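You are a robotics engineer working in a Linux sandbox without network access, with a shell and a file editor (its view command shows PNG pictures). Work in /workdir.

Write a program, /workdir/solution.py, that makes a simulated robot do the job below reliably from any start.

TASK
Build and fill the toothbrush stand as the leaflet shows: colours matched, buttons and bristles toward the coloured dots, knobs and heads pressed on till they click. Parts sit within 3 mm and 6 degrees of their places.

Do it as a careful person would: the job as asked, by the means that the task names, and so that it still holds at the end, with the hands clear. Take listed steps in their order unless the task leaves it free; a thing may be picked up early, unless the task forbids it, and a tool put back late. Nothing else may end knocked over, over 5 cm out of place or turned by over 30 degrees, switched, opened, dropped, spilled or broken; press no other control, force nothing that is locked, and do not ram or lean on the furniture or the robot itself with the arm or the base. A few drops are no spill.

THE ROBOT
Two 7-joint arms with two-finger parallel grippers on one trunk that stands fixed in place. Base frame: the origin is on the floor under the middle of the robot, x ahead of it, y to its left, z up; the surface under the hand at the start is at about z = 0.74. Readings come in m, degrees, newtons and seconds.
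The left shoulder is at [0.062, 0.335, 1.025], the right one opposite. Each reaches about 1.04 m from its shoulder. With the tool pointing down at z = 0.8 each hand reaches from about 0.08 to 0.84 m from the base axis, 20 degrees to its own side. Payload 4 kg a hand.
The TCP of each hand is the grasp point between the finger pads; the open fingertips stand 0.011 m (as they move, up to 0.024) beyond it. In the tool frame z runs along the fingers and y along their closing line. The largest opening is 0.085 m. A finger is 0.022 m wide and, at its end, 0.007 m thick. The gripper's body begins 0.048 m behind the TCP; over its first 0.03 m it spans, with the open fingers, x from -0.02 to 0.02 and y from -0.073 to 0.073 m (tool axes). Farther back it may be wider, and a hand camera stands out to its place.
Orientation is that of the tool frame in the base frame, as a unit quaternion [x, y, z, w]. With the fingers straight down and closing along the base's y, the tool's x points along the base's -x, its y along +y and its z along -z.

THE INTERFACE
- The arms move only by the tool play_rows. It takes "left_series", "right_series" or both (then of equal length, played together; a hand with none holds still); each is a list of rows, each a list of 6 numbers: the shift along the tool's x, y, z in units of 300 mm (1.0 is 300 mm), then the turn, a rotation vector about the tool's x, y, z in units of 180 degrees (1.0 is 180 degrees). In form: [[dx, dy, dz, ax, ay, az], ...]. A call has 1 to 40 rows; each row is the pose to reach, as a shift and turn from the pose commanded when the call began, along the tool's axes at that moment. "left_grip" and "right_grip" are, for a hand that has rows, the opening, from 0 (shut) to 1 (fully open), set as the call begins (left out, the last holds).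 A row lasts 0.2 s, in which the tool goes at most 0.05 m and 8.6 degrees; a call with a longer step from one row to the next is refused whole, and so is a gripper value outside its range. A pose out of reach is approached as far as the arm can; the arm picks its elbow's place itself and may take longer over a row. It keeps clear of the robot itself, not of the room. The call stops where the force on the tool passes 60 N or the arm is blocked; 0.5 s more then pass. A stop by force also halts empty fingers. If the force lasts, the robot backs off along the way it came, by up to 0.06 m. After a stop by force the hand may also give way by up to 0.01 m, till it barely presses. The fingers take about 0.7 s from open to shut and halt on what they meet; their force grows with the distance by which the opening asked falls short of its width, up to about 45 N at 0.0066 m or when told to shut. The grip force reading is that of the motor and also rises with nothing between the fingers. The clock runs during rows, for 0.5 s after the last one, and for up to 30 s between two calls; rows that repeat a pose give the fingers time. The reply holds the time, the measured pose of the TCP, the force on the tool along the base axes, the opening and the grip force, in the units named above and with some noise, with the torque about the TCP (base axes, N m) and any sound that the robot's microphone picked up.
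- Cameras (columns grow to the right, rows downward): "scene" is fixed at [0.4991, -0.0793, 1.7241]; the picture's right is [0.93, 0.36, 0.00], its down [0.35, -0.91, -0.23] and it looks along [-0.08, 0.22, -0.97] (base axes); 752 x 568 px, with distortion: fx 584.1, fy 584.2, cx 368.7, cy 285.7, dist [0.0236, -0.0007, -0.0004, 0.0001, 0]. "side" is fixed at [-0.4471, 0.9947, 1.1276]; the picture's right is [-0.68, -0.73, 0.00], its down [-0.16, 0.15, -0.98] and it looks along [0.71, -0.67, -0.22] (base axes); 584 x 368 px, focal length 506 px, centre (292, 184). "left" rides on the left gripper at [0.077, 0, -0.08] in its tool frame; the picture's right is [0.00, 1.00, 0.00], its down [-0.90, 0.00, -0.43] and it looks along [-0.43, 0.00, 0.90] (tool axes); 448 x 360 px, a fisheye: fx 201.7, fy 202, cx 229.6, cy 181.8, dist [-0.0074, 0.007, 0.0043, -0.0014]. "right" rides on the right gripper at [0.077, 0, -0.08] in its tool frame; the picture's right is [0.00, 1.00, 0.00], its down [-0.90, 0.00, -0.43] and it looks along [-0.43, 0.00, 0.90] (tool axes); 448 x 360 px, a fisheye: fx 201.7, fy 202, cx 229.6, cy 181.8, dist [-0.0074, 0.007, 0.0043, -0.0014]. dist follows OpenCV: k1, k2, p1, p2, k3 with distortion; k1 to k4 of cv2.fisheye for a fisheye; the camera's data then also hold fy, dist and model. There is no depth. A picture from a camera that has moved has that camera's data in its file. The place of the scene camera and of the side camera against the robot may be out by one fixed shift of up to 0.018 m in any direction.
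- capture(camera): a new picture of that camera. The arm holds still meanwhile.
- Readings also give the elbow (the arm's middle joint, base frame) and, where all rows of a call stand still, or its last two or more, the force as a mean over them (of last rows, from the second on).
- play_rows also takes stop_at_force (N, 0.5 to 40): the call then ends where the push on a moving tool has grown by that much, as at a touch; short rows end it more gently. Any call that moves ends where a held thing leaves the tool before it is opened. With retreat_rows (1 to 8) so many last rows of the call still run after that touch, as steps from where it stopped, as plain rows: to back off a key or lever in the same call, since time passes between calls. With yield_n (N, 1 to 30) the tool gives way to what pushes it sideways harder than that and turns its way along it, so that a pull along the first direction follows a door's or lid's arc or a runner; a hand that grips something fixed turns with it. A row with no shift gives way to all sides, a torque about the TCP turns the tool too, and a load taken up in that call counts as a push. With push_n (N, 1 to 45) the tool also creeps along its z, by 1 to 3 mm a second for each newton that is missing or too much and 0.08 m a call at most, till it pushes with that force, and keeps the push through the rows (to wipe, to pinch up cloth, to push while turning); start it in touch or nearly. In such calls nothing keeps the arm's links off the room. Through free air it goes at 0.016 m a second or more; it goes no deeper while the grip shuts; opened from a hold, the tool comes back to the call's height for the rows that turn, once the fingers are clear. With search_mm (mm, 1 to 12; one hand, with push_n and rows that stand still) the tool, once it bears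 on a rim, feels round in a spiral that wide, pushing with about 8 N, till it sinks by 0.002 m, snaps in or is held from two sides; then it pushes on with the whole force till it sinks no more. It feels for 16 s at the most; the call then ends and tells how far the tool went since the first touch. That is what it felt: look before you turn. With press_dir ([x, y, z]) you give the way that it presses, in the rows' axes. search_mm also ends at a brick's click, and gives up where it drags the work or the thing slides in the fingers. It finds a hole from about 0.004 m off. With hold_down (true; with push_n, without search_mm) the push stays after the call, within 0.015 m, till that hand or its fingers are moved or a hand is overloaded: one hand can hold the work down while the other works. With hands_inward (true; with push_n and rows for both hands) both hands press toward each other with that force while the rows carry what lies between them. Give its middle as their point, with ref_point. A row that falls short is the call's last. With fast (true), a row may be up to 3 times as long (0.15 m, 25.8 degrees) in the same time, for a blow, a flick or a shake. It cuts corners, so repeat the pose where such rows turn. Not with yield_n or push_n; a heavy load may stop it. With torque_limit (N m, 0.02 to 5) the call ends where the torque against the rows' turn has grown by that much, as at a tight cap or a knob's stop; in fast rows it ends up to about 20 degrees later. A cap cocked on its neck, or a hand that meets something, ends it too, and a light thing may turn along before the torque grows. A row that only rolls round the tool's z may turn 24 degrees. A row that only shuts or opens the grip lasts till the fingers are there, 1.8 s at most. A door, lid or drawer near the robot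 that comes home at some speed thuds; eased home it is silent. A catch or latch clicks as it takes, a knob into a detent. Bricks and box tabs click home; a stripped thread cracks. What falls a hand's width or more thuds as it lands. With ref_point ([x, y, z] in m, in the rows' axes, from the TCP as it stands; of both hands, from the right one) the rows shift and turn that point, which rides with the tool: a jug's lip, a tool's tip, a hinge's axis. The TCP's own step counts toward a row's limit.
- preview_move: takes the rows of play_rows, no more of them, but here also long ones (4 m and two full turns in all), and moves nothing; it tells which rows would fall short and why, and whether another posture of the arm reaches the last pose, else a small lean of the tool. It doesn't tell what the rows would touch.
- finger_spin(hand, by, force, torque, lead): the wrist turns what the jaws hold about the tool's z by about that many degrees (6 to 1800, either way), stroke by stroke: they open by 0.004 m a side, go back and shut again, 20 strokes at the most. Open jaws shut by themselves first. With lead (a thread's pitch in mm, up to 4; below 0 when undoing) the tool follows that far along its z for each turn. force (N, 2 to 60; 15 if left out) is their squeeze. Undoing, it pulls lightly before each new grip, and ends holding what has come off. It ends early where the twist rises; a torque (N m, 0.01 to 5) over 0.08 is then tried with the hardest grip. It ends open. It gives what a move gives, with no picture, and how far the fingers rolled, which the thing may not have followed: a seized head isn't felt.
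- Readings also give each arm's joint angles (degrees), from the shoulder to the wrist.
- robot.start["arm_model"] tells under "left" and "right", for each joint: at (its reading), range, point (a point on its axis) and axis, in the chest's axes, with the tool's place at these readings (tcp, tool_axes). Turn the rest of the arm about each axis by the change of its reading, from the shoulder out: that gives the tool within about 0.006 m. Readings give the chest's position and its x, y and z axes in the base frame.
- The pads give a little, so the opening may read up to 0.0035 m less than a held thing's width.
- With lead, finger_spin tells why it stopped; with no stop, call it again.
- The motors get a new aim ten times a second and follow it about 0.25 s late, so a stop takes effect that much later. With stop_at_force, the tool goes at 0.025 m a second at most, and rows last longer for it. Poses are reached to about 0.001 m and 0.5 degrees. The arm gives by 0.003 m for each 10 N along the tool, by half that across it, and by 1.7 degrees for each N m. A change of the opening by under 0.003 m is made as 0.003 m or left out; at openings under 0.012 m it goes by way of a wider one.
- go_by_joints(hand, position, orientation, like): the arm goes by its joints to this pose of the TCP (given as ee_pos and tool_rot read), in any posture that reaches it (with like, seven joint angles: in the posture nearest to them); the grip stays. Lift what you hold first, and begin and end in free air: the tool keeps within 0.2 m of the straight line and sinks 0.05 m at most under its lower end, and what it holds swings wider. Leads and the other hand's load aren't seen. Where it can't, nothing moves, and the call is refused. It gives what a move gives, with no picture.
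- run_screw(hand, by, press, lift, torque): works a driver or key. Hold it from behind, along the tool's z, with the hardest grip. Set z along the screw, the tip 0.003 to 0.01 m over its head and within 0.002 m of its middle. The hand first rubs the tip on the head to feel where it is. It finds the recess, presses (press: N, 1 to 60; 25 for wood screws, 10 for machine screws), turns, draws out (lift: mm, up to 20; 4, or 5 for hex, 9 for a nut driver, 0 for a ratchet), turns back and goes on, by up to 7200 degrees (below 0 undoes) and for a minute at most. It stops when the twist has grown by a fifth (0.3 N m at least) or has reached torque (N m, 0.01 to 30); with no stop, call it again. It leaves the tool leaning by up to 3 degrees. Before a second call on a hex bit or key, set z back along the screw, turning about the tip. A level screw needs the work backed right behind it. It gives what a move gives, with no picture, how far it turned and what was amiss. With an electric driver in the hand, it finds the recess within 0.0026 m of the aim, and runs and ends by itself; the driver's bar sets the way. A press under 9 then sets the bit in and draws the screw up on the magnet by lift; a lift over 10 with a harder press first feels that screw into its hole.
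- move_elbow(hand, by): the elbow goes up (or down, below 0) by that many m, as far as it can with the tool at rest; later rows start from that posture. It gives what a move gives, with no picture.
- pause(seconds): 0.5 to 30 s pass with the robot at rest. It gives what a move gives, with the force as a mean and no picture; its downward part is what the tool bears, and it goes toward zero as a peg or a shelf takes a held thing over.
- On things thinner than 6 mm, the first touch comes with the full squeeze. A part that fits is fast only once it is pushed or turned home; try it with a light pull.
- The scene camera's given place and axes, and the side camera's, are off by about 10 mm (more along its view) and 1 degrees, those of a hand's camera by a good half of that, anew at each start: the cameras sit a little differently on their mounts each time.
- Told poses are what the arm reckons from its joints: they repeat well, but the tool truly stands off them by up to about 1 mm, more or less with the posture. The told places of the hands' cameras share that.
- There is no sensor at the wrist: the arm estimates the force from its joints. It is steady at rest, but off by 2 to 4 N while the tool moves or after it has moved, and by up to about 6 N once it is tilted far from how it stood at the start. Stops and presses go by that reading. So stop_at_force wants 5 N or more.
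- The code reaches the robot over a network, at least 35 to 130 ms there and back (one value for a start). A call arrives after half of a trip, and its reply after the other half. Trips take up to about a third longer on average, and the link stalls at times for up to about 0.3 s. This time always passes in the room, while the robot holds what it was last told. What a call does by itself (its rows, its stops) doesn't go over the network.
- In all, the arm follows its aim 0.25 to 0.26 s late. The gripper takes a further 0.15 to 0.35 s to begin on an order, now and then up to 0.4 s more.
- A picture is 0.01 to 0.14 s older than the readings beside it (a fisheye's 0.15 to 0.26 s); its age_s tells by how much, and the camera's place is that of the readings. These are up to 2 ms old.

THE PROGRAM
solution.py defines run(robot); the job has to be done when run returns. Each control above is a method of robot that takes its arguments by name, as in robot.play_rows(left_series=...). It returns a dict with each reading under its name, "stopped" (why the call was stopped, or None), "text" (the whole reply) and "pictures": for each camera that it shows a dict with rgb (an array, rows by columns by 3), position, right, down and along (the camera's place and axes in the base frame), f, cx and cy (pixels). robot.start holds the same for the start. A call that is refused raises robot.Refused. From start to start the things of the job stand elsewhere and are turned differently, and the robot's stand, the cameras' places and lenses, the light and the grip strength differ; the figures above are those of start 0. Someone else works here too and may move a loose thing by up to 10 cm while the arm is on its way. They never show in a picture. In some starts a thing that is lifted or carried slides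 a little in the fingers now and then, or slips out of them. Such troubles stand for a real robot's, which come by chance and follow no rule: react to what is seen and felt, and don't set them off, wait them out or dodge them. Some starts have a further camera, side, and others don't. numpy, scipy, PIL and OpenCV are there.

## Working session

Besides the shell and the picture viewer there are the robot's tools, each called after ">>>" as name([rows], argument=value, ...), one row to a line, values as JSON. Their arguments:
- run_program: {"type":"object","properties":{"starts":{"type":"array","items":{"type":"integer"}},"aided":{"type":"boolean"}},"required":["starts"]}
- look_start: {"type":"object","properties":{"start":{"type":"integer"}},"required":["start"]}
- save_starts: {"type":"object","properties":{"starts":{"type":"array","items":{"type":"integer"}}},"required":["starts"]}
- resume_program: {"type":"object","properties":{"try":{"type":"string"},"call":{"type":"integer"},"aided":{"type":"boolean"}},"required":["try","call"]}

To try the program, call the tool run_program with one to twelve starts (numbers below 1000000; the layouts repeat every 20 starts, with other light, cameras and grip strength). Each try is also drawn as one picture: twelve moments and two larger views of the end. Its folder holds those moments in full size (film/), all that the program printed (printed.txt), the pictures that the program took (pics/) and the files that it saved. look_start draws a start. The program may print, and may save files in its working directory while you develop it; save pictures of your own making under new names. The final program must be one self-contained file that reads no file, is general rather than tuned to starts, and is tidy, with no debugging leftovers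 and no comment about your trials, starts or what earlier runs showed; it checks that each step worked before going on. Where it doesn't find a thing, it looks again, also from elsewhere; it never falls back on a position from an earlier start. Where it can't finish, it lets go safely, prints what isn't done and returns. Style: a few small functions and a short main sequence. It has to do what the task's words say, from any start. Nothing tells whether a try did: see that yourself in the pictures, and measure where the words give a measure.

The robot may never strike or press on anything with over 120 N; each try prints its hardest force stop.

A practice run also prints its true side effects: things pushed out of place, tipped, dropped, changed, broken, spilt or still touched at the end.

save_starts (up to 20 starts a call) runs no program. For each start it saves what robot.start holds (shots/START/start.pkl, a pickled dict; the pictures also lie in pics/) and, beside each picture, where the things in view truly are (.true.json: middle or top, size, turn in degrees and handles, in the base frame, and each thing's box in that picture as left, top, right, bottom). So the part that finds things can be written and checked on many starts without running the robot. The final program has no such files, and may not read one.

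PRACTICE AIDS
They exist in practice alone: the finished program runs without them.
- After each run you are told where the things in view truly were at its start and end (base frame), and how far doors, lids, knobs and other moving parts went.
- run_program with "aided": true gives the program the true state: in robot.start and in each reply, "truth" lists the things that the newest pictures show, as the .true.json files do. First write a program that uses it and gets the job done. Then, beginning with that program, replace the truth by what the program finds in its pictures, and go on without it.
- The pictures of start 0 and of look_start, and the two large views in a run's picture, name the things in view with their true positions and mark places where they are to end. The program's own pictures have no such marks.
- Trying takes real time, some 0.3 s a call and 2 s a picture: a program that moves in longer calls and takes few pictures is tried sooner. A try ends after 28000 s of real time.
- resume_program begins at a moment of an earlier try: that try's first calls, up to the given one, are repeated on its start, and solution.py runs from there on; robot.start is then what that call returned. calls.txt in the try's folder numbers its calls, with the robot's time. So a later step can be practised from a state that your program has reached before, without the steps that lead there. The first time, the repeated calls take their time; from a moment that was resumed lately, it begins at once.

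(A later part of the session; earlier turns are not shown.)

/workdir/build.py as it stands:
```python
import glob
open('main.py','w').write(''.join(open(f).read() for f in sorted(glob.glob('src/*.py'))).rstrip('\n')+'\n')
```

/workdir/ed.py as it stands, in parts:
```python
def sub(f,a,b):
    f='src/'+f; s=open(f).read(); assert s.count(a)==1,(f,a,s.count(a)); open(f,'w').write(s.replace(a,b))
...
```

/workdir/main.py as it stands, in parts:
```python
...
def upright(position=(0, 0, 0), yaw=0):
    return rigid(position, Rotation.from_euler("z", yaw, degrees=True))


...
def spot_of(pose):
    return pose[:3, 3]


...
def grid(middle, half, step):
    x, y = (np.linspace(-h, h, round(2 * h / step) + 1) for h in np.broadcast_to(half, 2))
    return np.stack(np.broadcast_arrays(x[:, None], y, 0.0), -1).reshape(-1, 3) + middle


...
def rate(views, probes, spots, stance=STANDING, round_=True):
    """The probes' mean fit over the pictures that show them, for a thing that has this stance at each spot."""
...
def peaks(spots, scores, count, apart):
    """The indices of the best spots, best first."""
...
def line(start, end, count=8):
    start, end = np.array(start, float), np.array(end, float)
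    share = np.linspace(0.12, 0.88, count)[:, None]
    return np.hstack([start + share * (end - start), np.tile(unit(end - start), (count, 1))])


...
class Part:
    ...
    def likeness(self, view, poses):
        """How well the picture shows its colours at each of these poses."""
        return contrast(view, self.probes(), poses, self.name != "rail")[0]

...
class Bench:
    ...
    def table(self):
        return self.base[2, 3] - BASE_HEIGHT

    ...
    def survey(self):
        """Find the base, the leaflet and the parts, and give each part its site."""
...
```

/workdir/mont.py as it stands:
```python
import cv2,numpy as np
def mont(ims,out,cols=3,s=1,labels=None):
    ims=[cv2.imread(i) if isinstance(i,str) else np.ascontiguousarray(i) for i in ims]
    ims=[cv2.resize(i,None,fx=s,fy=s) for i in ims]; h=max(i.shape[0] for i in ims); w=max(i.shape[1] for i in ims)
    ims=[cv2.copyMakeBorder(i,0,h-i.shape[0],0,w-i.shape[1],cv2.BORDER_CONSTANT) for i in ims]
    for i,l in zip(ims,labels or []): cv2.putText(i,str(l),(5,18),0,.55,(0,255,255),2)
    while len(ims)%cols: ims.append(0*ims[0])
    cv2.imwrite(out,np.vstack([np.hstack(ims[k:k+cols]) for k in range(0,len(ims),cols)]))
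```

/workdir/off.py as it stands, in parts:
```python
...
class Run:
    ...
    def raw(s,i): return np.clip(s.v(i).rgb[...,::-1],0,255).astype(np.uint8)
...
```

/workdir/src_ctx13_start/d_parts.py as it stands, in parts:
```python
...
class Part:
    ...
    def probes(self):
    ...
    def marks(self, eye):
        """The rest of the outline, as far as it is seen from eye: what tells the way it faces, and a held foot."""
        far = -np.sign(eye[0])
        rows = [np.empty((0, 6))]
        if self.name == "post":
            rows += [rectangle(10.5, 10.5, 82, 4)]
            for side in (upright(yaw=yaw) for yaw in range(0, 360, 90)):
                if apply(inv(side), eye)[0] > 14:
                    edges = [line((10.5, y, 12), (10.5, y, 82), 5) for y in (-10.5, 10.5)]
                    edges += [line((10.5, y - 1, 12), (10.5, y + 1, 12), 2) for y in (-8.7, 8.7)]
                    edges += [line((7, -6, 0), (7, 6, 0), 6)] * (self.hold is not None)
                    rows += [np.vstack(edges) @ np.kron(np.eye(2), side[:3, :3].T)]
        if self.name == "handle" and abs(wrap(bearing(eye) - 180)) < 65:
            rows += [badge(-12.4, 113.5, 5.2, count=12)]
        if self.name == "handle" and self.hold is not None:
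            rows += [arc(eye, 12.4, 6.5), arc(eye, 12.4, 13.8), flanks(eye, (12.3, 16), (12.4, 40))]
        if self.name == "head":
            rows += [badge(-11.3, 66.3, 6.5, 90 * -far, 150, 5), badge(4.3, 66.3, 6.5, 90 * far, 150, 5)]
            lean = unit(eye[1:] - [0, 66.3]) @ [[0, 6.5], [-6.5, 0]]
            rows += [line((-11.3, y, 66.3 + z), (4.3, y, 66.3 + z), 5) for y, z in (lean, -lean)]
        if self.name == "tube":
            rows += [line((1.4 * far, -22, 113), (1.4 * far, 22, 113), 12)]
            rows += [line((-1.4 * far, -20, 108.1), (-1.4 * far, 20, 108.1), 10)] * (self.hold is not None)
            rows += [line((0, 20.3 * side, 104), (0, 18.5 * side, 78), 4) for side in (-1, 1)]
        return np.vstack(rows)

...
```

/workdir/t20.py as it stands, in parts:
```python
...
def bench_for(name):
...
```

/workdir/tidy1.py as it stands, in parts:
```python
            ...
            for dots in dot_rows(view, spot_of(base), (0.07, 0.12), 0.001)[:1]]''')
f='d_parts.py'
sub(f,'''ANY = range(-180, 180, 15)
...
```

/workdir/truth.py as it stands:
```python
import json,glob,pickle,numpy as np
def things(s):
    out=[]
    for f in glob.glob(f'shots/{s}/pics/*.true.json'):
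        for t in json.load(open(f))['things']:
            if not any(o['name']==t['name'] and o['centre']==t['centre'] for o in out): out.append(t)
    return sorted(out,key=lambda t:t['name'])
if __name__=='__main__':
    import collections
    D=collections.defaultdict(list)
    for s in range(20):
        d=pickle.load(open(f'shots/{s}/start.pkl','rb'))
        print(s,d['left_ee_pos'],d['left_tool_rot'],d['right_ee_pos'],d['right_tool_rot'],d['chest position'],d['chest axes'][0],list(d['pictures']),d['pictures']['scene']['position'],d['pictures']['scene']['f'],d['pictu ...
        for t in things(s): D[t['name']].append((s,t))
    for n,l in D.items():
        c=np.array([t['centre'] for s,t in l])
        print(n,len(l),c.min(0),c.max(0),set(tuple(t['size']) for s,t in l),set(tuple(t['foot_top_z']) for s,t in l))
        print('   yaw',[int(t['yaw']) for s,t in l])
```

View /workdir/v/a.png

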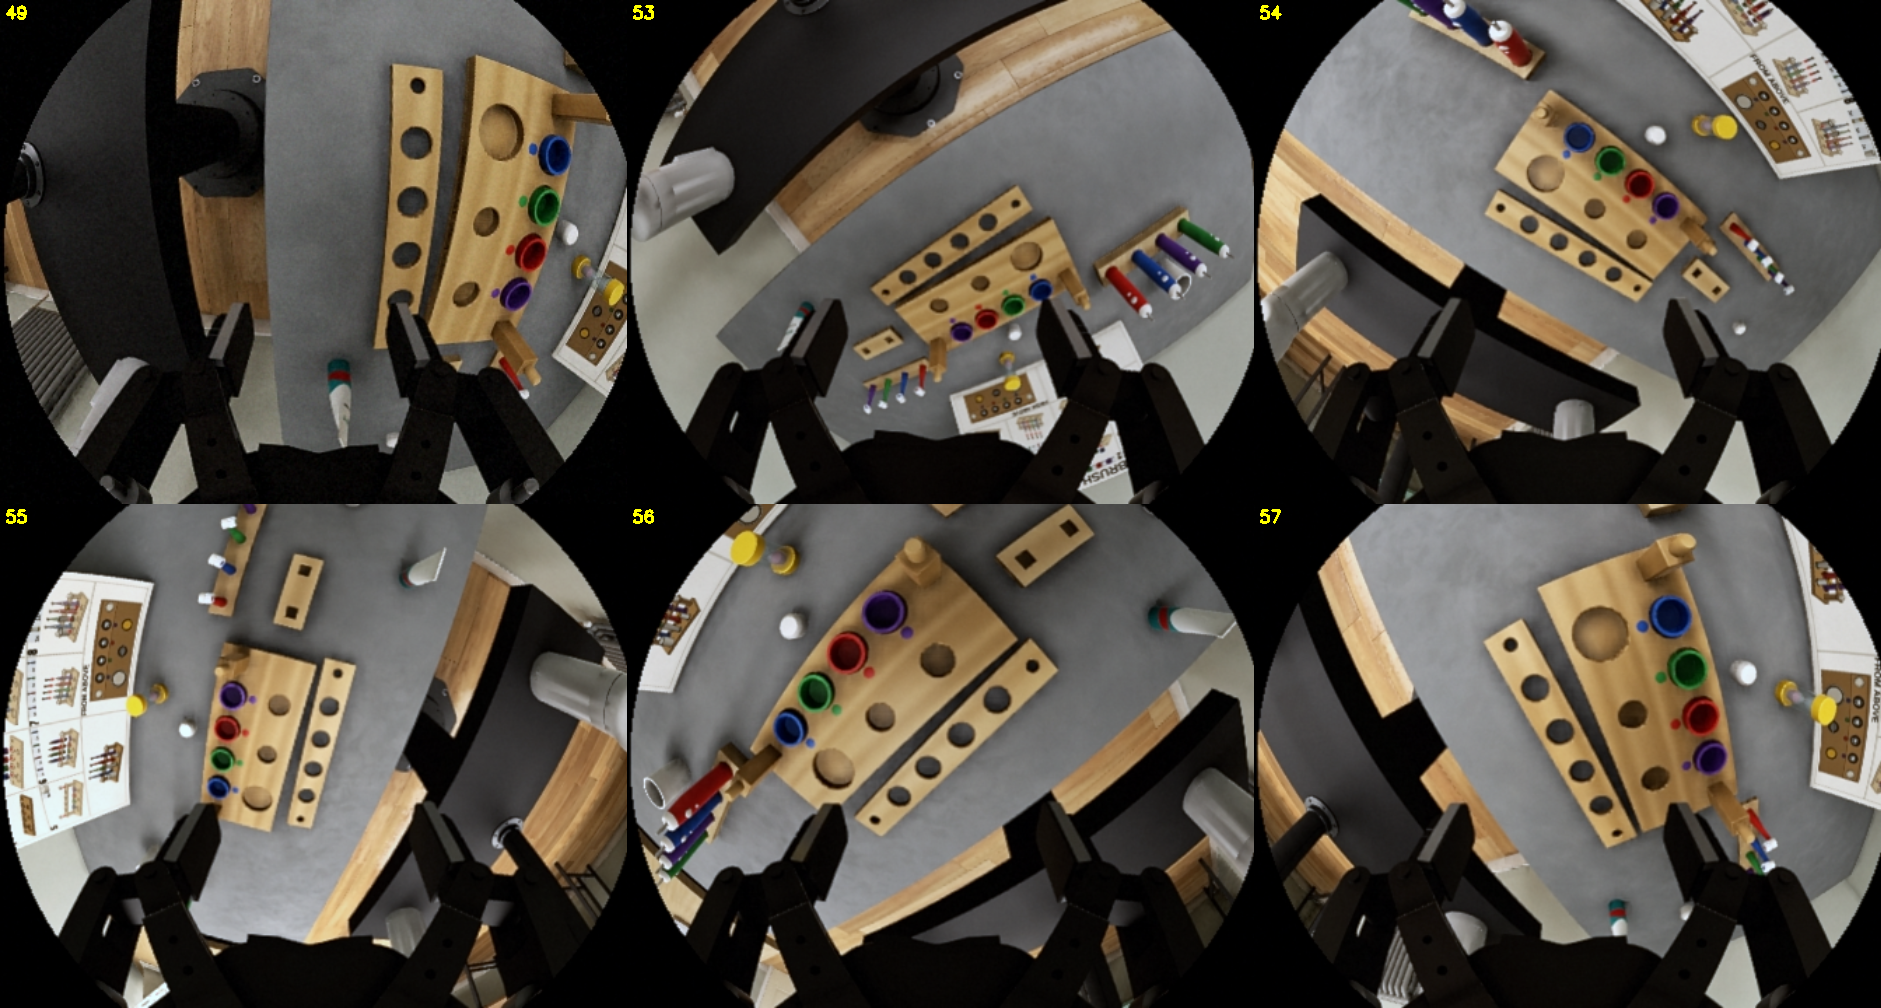

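```bash
cd /workdir && cat t86.py; echo ------; cat syn.py | head -60; grep -l REFUSED runs/*/log.txt | head; grep -h REFUSED runs/*/log.txt | cut -c1-200 | head; ./lg 046_start139 0 110 | grep "post" | cut -c1-150 | head -60
```

```text
from t20 import *
import off
class Run2(Run):
    def v(s,i):
        side,pic,g,hand,op,tr=s.d['views'][i]; pic=dict(pic); pic['rgb']=np.clip(pic['rgb']*GAIN,0,255).astype(np.uint8)
        return View(pic,s.d['mounts'][side],g,hand,op)
import t20; t20.Run=Run2
for a in sys.argv[1:]:
    name,GAIN=a.split(':'); GAIN=float(GAIN)
    s,b=bench_for(name); b.seek=lambda p:None; b.survey(); T=things(s%20); out=[]
    for p in b.parts:
        nm={'tube':'toothpaste'}.get(p.name,p.name); tr=[x for x in T if x['name'].endswith(nm) and (p.colour is None or x['name'].startswith(p.colour))]
        if p.pose is None: out.append(f'{p} MISSING'); continue
        if tr:
            x=min(tr,key=lambda x:norm(x['centre'][:2]-p.pose[:2,3])); d=norm(x['centre'][:2]-p.pose[:2,3])*1e3; a_=wrap(yaw_of(p.pose)-x['yaw']-90,p.kind.period)*(p.kind.period>15)
            if d>3 or abs(a_)>10: out.append('%s %.0f/%.0f'%(p,d,a_))
    print(a,'grey',[int(np.median(v.rgb[20:200,100:350])) for v in (b.V[0],b.V[-1])],'leaflet',bool(b.leaflet),out,flush=True)
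------
from t20 import *
import copy,os
def base0():
    if not os.path.exists('syn.pkl'):
        s,b=bench_for('019_start3'); b.survey()
        pickle.dump((b.base,b.leaflet,b.racks,[(p.pose,p.site) for p in b.parts]),open('syn.pkl','wb'))
    return pickle.load(open('syn.pkl','rb'))
def synth(s):
    B,L,K,P=base0(); r=R(); r.start=pickle.load(open(f'shots/{s}/start.pkl','rb')); b=Bench(r)
    d=np.r_[truebase(s)-truebase(3),0]; b.base=upright(d)@B; b.leaflet=[x+d for x in L]; b.racks=[x+d for x in K]; T=things(s); used=[]
    for p,(pose,site) in zip(b.parts,P):
        p.pose=upright(d)@pose; p.site=site
        if p.kind.rack: continue
        nm={'tube':'toothpaste'}.get(p.name,p.name); tr=[x for x in T if x['name'].endswith(nm) and (p.colour is None or x['name'].startswith(p.colour)) and x not in used]
        x=max(tr,key=lambda x:x['centre'][1]); used.append(x); p.pose=upright([*x['centre'][:2],TABLE],x['yaw']+90 if p.kind.period>15 else 0)
    for a in b.arms: a.aim=a.home
    return b
def show(b,p,pl):
    a=pl.arm.aim_for(p.pose@pl.grip); e=pl.arm.aim_for(b.goal(p)@upright(yaw=pl.turn)@pl.grip)
    return '%s%s %s%.0f>%.0f/%.0f'%(str(p)[0],p.name[:3],pl.arm.side[0],a[3],e[3],a[4])
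if __name__=='__main__':
    rng=np.random.default_rng(0); N=int(sys.argv[1])
    for s in map(int,sys.argv[2:]):
        b=synth(s); out=[]
        for p in b.parts:
            home=p.pose; bad=[]
            for k in range(N*(not p.kind.rack)*(p.name in('rail','beaker','timer','tube'))):
                while 1:
                    a=rng.uniform(0,6.3); p.pose=upright(rng.uniform(.05,.1)*np.array([np.cos(a),np.sin(a),0]))@home
                    if cKDTree(b.tops(p)[:,:2]).query(p.bulk()[:,:2])[0].min()>.012: break
                if not b.plan(p,p.pose): bad.append('(%.0f,%.0f)'%tuple(p.pose[:2,3]*1e3)+('ok' if b.spare_place(p) is not None else ''))
            p.pose=home
            if bad: out.append(f'{p} moved NOPLAN '+''.join(bad))
            try:
                pl=b.plan(p,p.pose)
                if pl is None: out.append(str(b.spare_place(p) is not None)); raise Trouble
                b.active=pl.arm
                if abs(pl.lean)>8: out.append(show(b,p,pl))
                p.pose=b.goal(p)@upright(yaw=pl.turn)
            except Trouble: out.append(f'{p} NOPLAN'); p.pose=b.goal(p)
        print(s,'base',b.base[:2,3]*1e3,', '.join(out),flush=True)
runs/020_start1/log.txt
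 478  814 REFUSED play_rows row 1 steps farther than a row can; nothing moved
 84 111 fit standing post.body [20, 21, 19] sup 0.85 d [-1.2 1.5 -0. ] [-0. -0. -0.] -> [ 404.3 -120.2 745.3] -0.0
 84 111 fit standing post.outline [20, 21, 19] sup 0.79 d [-0.1 -0.4 -0.1] [-0. 0. -0.8] -> [ 404.1 -120.6 745.2] -0.8
 84 111 fit standing post.outline [20, 21, 19] sup 0.80 d [-0. 0. -0.1] [-0. 0. 0.1] -> [ 404.1 -120.5 745.1] -0.8
 84 111 fit standing post.body [22, 20, 21] sup 0.43 d [ 2.6 -0.3 -0. ] [ 0. 0. -0.] -> [200.1 -97.9 745.3] -0.0
 84 111 fit standing post.outline [22, 20, 21] sup 0.21 d [-1. -2.2 0. ] [ 0. -0. 1.4] -> [ 200.9 -100.2 745.3] 45.4
 84 111 fit standing post.outline [22, 20, 21] sup 0.23 d [-1. 0.7 0. ] [-0. 0. 2.] -> [ 201. -101.4 745.4] 135.5
 84 111 fit standing post.body [22, 21, 20] sup 0.42 d [ 3.3 0.4 -0. ] [ 0. 0. -0.] -> [200.7 26.8 745.3] -0.0
 84 111 fit standing post.outline [22, 21, 20] sup 0.22 d [-1.5 -2.2 -0. ] [ 0. -0. 7.5] -> [200.9 24.1 745.3] 43.5
 84 111 fit standing post.outline [22, 21, 20] sup 0.23 d [-0.8 0.8 -0. ] [-0. 0. 7.4] -> [200.7 23. 745.3] 134.9
 84 111 fit standing post.body [21, 20, 9] sup 0.48 d [ 3. 2.1 -0. ] [-0. 0. -0.] -> [200.4 208.4 745.3] -0.0
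 84 111 fit standing post.outline [21, 20, 9] sup 0.30 d [ 0.4 -0.4 0. ] [-0. 0. 7.4] -> [201. 208.3 745.3] 43.4
 84 111 fit standing post.outline [21, 20, 9] sup 0.28 d [0. 0. 0.] [0. 0. 6.2] -> [200.9 208.3 745.3] 133.5
 84 111 fit standing post.body [22, 20, 21] sup 0.43 d [ 2.6 -0.3 -0. ] [ 0. 0. -0.] -> [200.1 -97.9 745.3] -0.0
 84 111 fit standing post.outline [22, 20, 21] sup 0.21 d [-1. -2.2 0. ] [ 0. -0. 1.4] -> [ 200.9 -100.2 745.3] 45.4
 84 111 fit standing post.outline [22, 20, 21] sup 0.23 d [-1. 0.7 0. ] [-0. 0. 2.] -> [ 201. -101.4 745.4] 135.5
 84 111 fit standing post.body [22, 21, 20] sup 0.42 d [ 3.3 0.4 -0. ] [ 0. 0. -0.] -> [200.7 26.8 745.3] -0.0
 84 111 fit standing post.outline [22, 21, 20] sup 0.22 d [-1.5 -2.2 -0. ] [ 0. -0. 7.5] -> [200.9 24.1 745.3] 43.5
 84 111 fit standing post.outline [22, 21, 20] sup 0.23 d [-0.8 0.8 -0. ] [-0. 0. 7.4] -> [200.7 23. 745.3] 134.9
 84 111 fit standing post.body [21, 20, 9] sup 0.48 d [ 3. 2.1 -0. ] [-0. 0. -0.] -> [200.4 208.4 745.3] -0.0
 84 111 fit standing post.outline [21, 20, 9] sup 0.30 d [ 0.4 -0.4 0. ] [-0. 0. 7.4] -> [201. 208.3 745.3] 43.4
 84 111 fit standing post.outline [21, 20, 9] sup 0.28 d [0. 0. 0.] [0. 0. 6.2] -> [200.9 208.3 745.3] 133.5
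 84 111 fit standing post.body [22, 21, 20] sup 0.44 d [ 3.1 -0.7 -0. ] [ 0. 0. -0.] -> [200.6 -14.4 745.3] -0.0
 84 111 fit standing post.outline [22, 21, 20] sup 0.27 d [-0.1 0. 0. ] [ 0. 0. -3.5] -> [200.5 -14.4 745.4] 28.5
 84 111 fit standing post.outline [22, 21, 20] sup 0.19 d [-1.4 -3.8 -0. ] [ 0. -0. 0.8] -> [201.6 -18.2 745.3] 37.2
 98 144 fit fallen post.fallen_outline [23, 24, 25, 26] sup 0.37 d [ 6.4 0.2 -1.2] [ 0. -0.5 7.7] -> [273.5 -9.5 747.6] 74.0
 98 144 fit fallen post.fallen_outline [23, 24, 25, 26] sup 0.37 d [3.6 3.8 2.1] [-0. -3.3 2.6] -> [ 510.1 -214.8 747.9] -88.8
 98 144 fit fallen post.fallen_outline [23, 24, 25, 26] sup 0.29 d [-3.1 -1. -3.8] [ 0. -6.4 4.8] -> [ 489.3 -224.8 736.7] 56.5
 98 144 fit fallen post.fallen_outline [23, 24, 25, 26] sup 0.49 d [ 2. -1. -1.5] [ -0. -14.4 -1.9] -> [ 495.1 -215.1 740.2] -110.8
 98 144 fit fallen post.fallen_outline [23, 24, 25, 26] sup 0.56 d [-3.4 -3.5 2.8] [-0. -7.5 -2.2] -> [497.3 330.2 736.1] 95.4
 98 144 fit fallen post.fallen_outline [23, 24, 25, 26] sup 0.49 d [ 1.4 -1.7 -1.5] [ -0. -14.2 -1.3] -> [ 495.5 -215.1 740.4] -86.1
 98 144 fit fallen post.fallen_outline [23, 24, 25, 26] sup 0.42 d [3.1 2.8 0.9] [-0. -1.3 2.9] -> [ 512.5 -213. 742.1] 89.6
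 98 144 fit fallen post.fallen_outline [23, 24, 25, 26] sup 0.63 d [-4.1 -4.3 4.1] [-0. -9.5 -2.2] -> [498.7 333.6 732.9] 93.5
 98 144 fit fallen post.fallen_outline [23, 24, 25, 26] sup 0.48 d [-1.6 1. -4.6] [-0. -7. 1.4] -> [501.9 -30.2 724.6] -94.3
 98 144 fit fallen post.fallen_outline [23, 24, 25, 26] sup 0.49 d [-2.6 0.4 -2.7] [-0. -1. 5.7] -> [501.9 -29.8 723.1] -100.1
 98 144 fit fallen post.fallen_outline [23, 24, 25, 26] sup 0.42 d [-0.4 -1.2 1.1] [ -0. -13.4 2.8] -> [499.5 -71.3 732.8] -95.8
 98 144 fit fallen post.fallen_outline [23, 24, 25, 26] sup 0.45 d [1.6 2.8 3.7] [-0. 4.5 -1.3] -> [496.9 469.3 751.7] 84.9
 98 144 fit fallen post.fallen_outline [23, 24, 25, 26] sup 0.46 d [-0.2 -1.5 -4.7] [-0. 3.5 -7.7] -> [494.7 -34.9 740.4] 97.0
 98 144 fit fallen post.fallen_outline [23, 24, 25, 26] sup 0.49 d [-1.8 1.5 -4.5] [-0. -8.6 3.9] -> [495. -35. 740.6] 97.5
 98 144 fit fallen post.fallen_outline [23, 24, 25, 26] sup 0.40 d [-4.4 0.3 -2.9] [-0. -7.9 -1.9] -> [246.8 227.9 767.4] 92.8
 98 144 fit fallen post.fallen_outline [23, 24, 25, 26] sup 0.26 d [-1. 0.8 3.8] [ 0. -4.7 -3. ] -> [ 493.1 -125.7 731.5] -74.8
 98 144 fit fallen post.fallen_outline [23, 24, 25, 26] sup 0.45 d [-1.2 -0.6 8.9] [ 2.1 -1.3 -1.8] -> [277.5 -35.4 780.7] 99.8
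 98 144 fit fallen post.fallen_outline [23, 24, 25, 26] sup 0.44 d [ 0.9 -1.3 4.9] [-0.3 0.4 4. ] -> [284.6 -35.5 778. ] 102.0
 98 144 fit fallen post.fallen_outline [23, 24, 25, 26] sup 0.41 d [-2.5 -0.2 -3.4] [ -1.2 0.7 -10.1] -> [250. 185.7 755. ] -90.9
 98 144 fit fallen post.fallen_outline [23, 24, 25, 26] sup 0.25 d [-2. -0.8 0. ] [-1.1 -3.1 -0.6] -> [ 167.8 -383.5 769.5] -63.9
 98 144 fit fallen post.fallen_outline [23, 24, 25, 26] sup 0.46 d [-0.1 2.3 0.6] [ 1.2 2. -3.1] -> [249.1 221.5 748.8] -85.7
 98 144 fit fallen post.fallen_outline [23, 24, 25, 26] sup 0.48 d [ 2.1 -3.4 -2.7] [-5.6 2.7 -8.2] -> [241.3 197.7 735.3] -97.7
 98 144 fit fallen post.fallen_outline [23, 24, 25, 26] sup 0.29 d [-2.5 1.3 -1.6] [ 1. 0.2 -4. ] -> [ 492.2 -209.3 766.5] 119.7
 98 144 fit fallen post.fallen_outline [23, 24, 25, 26] sup 0.47 d [-2.4 0.2 -2.1] [4.2 2.4 8.2] -> [261.4 225.7 746.3] -74.1
 98 144 fit standing post.body [25, 23, 26] sup 0.21 d [-0.9 2. 1.4] [-0. -0. -0.] -> [484.5 -71.6 746.7] -0.0
 98 144 fit standing post.outline [25, 23, 26] sup 0.28 d [-0.5 -0.1 0.6] [ 0. 0. -2.8] -> [484.2 -72. 747.3] 45.2
 98 144 fit standing post.outline [25, 23, 26] sup 0.27 d [-0.4 -0.4 -1.2] [ 0. 0. -4.6] -> [484.3 -72.6 746.1] 44.6
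 98 144 fit standing post.body [26, 25, 24] sup 0.42 d [ 2.5 -0.1 -4. ] [-0. 0. -0.] -> [199.9 -9.7 741.3] -0.0
 98 144 fit standing post.outline [26, 25, 24] sup 0.21 d [-0.2 0.3 -2.5] [-0. -0. 5.8] -> [199.6 -9.6 738.8] 41.8
 98 144 fit standing post.outline [26, 25, 24] sup 0.21 d [ 0.6 0.9 -2.7] [-0. 0. 3.] -> [198.4 -9.6 736. ] 128.8
 98 144 fit standing post.body [26, 25, 24] sup 0.39 d [ 3.6 -0.6 0.7] [ 0. 0. -0.] -> [ 201.1 -110.3 746. ] -0.0
 98 144 fit standing post.outline [26, 25, 24] sup 0.26 d [-0.1 -2.1 3. ] [ 0. -0. 6.8] -> [ 202.3 -111.9 749. ] 46.8
 98 144 fit standing post.outline [26, 25, 24] sup 0.21 d [-1.1 0.2 2.8] [-0. -0. 5.7] -> [ 202.9 -112.9 751.8] 136.5
 98 144 fit standing post.body [26, 24, 25] sup 0.62 d [-2.3 0.2 -0.4] [ 0. -0. -0.] -> [253.1 125.6 750.7] -0.0
 98 144 fit standing post.outline [26, 24, 25] sup 0.53 d [ 2.3 4.5 -3. ] [-0. -0. -4.6] -> [252.7 130.6 747.7] 27.4
 98 144 fit standing post.outline [26, 24, 25] sup 0.54 d [ 1.1 3. -3.2] [-0. -0. -3.6] -> [252. 133.8 744.5] 27.9
```

```bash
cd /workdir && cat t20.py | head -40; python - <<'EOF'
from ed import *
sub('d_parts.py','''                    edges += [line((7, -6, 0), (7, 6, 0), 6)] * (self.hold is not None)
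''','')
EOF
cat > t92.py <<'EOF'
from t20 import *
import glob
def job(name):
    s,b=bench_for(name); b.seek=lambda p:None; out=[]
    B=main.best_poses
    def bp(views,probes,spots,*a):
        if probes[0][0]=='wood' and len(probes)==9:
            sc=rate(views,probes,spots); k=peaks(spots,sc,8,.007)
            out.append(' '.join('%.0f,%.0f:%.2f'%(*(spots[i,:2]-b.base[:2,3])*1e3,sc[i]) for i in k))
        return B(views,probes,spots,*a)
    main.best_poses=bp; b.survey(); main.best_poses=B
    return name+' '+'\n               '.join(out[1:])
if __name__=='__main__':
    from multiprocessing import Pool
    for x in Pool(2).imap(job,[d[5:] for a in sys.argv[1:] for d in sorted(glob.glob('runs/'+a))]): print(x,flush=True)
EOF
time python t92.py '046*'
```

```text
from off import *
import sys
C=pickle.load(open('calib.pkl','rb'))
class R: pass
def bench_for(name):
    s=int(name.split('start')[1]); r=R(); r.start=pickle.load(open(f'shots/{s%20}/start.pkl','rb')); b=Bench(r)
    if name.startswith('014'):
        S=load(name); V=[mk(S[i],C[s,S[i][0]][0],C[s,S[i][0]][2]) for i in (2,3,4,11,12,13)]; B={k:C[s,k][1] for k in ('left','right')}
    else:
        u=Run(name); V=[u.v(i) for i in (8,9,10,11,20,21,22,23)]; B=u.d['bases']
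    for a in b.arms: a.park=lambda:None
    def fb(arm): b.stations=dict(zip(['purple','red','green','blue'],STATIONS)); b.base=B[arm.side]
    b.measure_base=fb; b.tour=lambda arm,l:V[:len(V)//2] if arm.sign>0 else V[len(V)//2:]
    b.V=V
    return s,b
if __name__=='__main__':
  for name in sys.argv[2:]:
    s,b=bench_for(name)
    t=time.time(); b.survey(); print(name,'%.1fs'%(time.time()-t),'leaflet',b.leaflet[0][17]*1e3 if b.leaflet else None)
    T=things(s%20); out=[]
    for p in b.parts:
        nm={'tube':'toothpaste'}.get(p.name,p.name); tr=[x for x in T if x['name'].endswith(nm) and (p.colour is None or x['name'].startswith(p.colour))]
        if p.pose is None: out.append(f'{p} MISSING'); continue
        o=f'{str(p)[:1]}{p.name[:3]}'
        if tr:
            x=min(tr,key=lambda x:norm(x['centre'][:2]-p.pose[:2,3])); o+=' %.0f'%(norm(x['centre'][:2]-p.pose[:2,3])*1e3)
            if p.kind.period>15: o+='/%.0f'%wrap(yaw_of(p.pose)-x['yaw']-90,p.kind.period)
        else: o+=' y%.0f'%wrap(yaw_of(p.pose))
        out.append(o)
    print('  ',', '.join(out)); out=[]; t=time.time()
    if sys.argv[1]!='p': continue
    for p in b.parts:
        if p.pose is None: continue
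        try:
            pl=b.plan(p); b.active=pl.arm; a=pl.arm.aim_for(p.pose@pl.grip); p.pose=b.goal(p)@pl.turn; e=pl.arm.aim_for(p.pose@pl.grip)
            out.append('%s%s %.1f%s%.0f>%.0f/%.0f'%(str(p)[0],p.name[:3],pl.cost,pl.arm.side[0],a[3],e[3],a[4]))
        except Trouble: out.append(f'{p} NOPLAN'); p.pose=b.goal(p)
    print('  ','%.0fs'%(time.time()-t),', '.join(out))
046_start1055 -12,-272:0.50 -228,116:0.44 -12,-280:0.43 -0,-344:0.41 -228,228:0.40 -228,124:0.40 -220,228:0.39 -16,-264:0.38
046_start123 -12,-272:0.59 -12,-264:0.46 -12,-280:0.43 -216,120:0.43 -216,84:0.41 -216,28:0.41 -216,76:0.39 -216,108:0.39
046_start130 -12,-272:0.57 -228,148:0.47 -12,-280:0.43 -12,-264:0.43 24,-456:0.38 -240,-212:0.37 -20,-268:0.36 56,332:0.36
046_start131 -16,-272:0.56 -8,-272:0.48 -16,-280:0.45 -16,-264:0.41 -236,-212:0.38 156,-448:0.37 56,292:0.37 56,240:0.36
046_start132 -12,-272:0.55 -12,-280:0.41 -92,-188:0.40 -12,-264:0.40 -96,-196:0.39 -236,148:0.38 -88,-180:0.36 -228,156:0.35
046_start133 -12,-272:0.63 -12,-280:0.48 -16,-264:0.44 56,336:0.40 -20,-272:0.39 -220,-52:0.38 -8,-264:0.36 -16,-256:0.36
046_start134 -12,-272:0.56 -12,-280:0.46 -188,-324:0.41 -12,-264:0.41 56,288:0.40 52,336:0.38 -20,-276:0.37 -4,-272:0.36
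046_start135 -12,-272:0.51 0,-344:0.50 -16,-264:0.40 -4,-336:0.39 -8,-344:0.37 -220,124:0.37 -236,164:0.36 -12,-280:0.36
046_start136 -12,-272:0.53 -12,-280:0.45 -216,52:0.44 -216,44:0.43 -216,92:0.42 -12,-264:0.41 -220,-116:0.41 -216,-296:0.39
046_start137 -12,-272:0.57 -12,-280:0.44 -16,-264:0.41 -224,-104:0.41 56,244:0.41 56,296:0.41 56,252:0.40 56,288:0.39
046_start138 -12,-272:0.52 -16,-280:0.40 -220,-52:0.39 -220,-76:0.39 -12,-264:0.37 -220,-156:0.37 -220,-20:0.36 -220,-180:0.35
046_start139 -220,-248:0.51 -220,-124:0.49 -220,56:0.45 -220,-164:0.45 -220,-216:0.43 -220,-272:0.42 -220,-172:0.42 -220,-156:0.42
real	1m49.480s
user	3m34.602s
sys	0m0.753s
```

```bash
cd /workdir && cat > t92.py <<'EOF'
from t20 import *
import glob
def job(name):
    s,b=bench_for(name); V=b.V; b.base=Run(name).d['bases']['right']; p=Part('post')
    out=[]
    for y in (-.271,-.209):
        spots=grid(spot_of(b.base)*[1,1,0]+[-.013,y,b.table()+.004],.004,.002)
        sc=rate(V,p.probes(),spots); k=sc.argmax()
        out.append('%.2f '%sc[k]+str(np.array([p.likeness(v,upright(spots[k])[None])[0] for v in V]).round(1)))
    return name+' '+'  '.join(out)
if __name__=='__main__':
    from multiprocessing import Pool
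    for x in Pool(2).imap(job,[d[5:] for a in sys.argv[1:] for d in sorted(glob.glob('runs/'+a))]): print(x,flush=True)
EOF
time python t92.py '046*' '040*'; python - <<'EOF'
from off import *
r=Run('046_start139')
mont([r.raw(i) for i in (8,9,19,20,21,22)],'v/a.png',cols=3,s=1.4,labels=list('abcdef'))
EOF
```

```text
046_start1055 0.50 [0.1 0.5 0.  0.  0.8 0.6 0.5 0. ]  0.55 [0.4 0.4 0.  0.  0.6 0.8 1.  0. ]
046_start123 0.59 [0.1 0.9 0.  0.  0.7 0.7 0.5 0. ]  0.51 [0.3 0.5 0.  0.  0.7 0.5 0.9 0. ]
046_start130 0.58 [0.1 0.6 0.  0.  0.9 0.7 0.5 0. ]  0.59 [0.3 0.5 0.  0.  0.8 0.8 1.  0. ]
046_start131 0.59 [0.1 0.8 0.  0.  0.7 0.7 0.5 0. ]  0.55 [0.2 0.5 0.  0.  0.8 0.7 0.9 0. ]
046_start132 0.57 [0.  0.9 0.  0.  0.8 0.7 0.4 0. ]  0.58 [0.1 0.5 0.  0.  0.7 0.6 0.9 0. ]
046_start133 0.64 [0.3 0.9 0.  0.  0.8 0.7 0.4 0. ]  0.54 [0.3 0.5 0.  0.  0.7 0.6 1.  0. ]
046_start134 0.57 [0.7 0.7 0.  0.  0.7 0.7 0.3 0. ]  0.53 [0.1 0.5 0.  0.  0.7 0.8 0.9 0. ]
046_start135 0.54 [0.  0.6 0.  0.  0.9 0.7 0.4 0. ]  0.61 [0.2 0.4 0.  0.  0.7 0.9 1.  0. ]
046_start136 0.54 [0.  0.7 0.  0.  0.8 0.7 0.4 0. ]  0.58 [0.1 0.4 0.  0.  0.8 0.7 1.  0. ]
046_start137 0.59 [0.2 0.9 0.  0.  0.8 0.7 0.4 0. ]  0.57 [0.3 0.5 0.  0.  0.6 0.9 0.9 0. ]
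046_start138 0.50 [0.  0.  0.  0.  0.8 0.7 0.4 0.4]  0.45 [0.  0.5 0.  0.  0.8 0.5 0.6 0.3]
046_start139 0.59 [0.  0.  0.  0.  0.7 0.7 0.4 1. ]  0.42 [0.  0.4 0.  0.  0.7 0.4 0.6 0.3]
040_start100 0.64 [0.  0.  0.  0.  1.  0.8 0.8 0.4]  0.47 [0.  0.3 0.  0.  0.3 0.7 0.5 0.7]
040_start101 0.63 [0.2 0.8 0.  0.  1.  0.7 0.6 0.5]  0.49 [0.4 0.3 0.  0.  0.3 0.6 0.6 1. ]
040_start102 0.62 [0.1 0.9 0.  0.  1.  0.4 0.7 0.5]  0.43 [0.4 0.2 0.  0.  0.4 0.7 0.5 0.8]
040_start103 0.66 [0.3 0.9 0.  0.  1.  0.7 0.7 0.4]  0.47 [0.3 0.4 0.  0.  0.2 0.6 0.7 1. ]
040_start104 0.65 [0.2 0.8 0.  0.  1.  0.7 0.7 0.4]  0.51 [0.4 0.4 0.  0.  0.3 0.6 0.7 1. ]
040_start105 0.66 [0.3 0.6 0.  0.  1.  0.9 0.7 0.5]  0.51 [0.3 0.3 0.  0.  0.4 0.6 0.8 1. ]
040_start107 0.63 [0.  0.2 0.  0.  1.  0.8 0.7 0.5]  0.46 [0.  0.5 0.  0.  0.3 0.7 0.5 0.7]
040_start109 0.64 [0.1 0.8 0.  0.  1.  0.7 0.7 0.5]  0.43 [0.3 0.3 0.  0.  0.3 0.5 0.5 0.9]
040_start113 0.66 [0.2 0.8 0.  0.  1.  0.7 0.7 0.4]  0.45 [0.4 0.4 0.  0.  0.2 0.7 0.5 0.8]
040_start115 0.58 [0.2 0.6 0.  0.  0.8 0.8 0.7 0.4]  0.53 [0.3 0.4 0.  0.  0.3 0.7 0.9 1. ]
real	0m2.326s
user	0m2.253s
sys	0m1.296s
```

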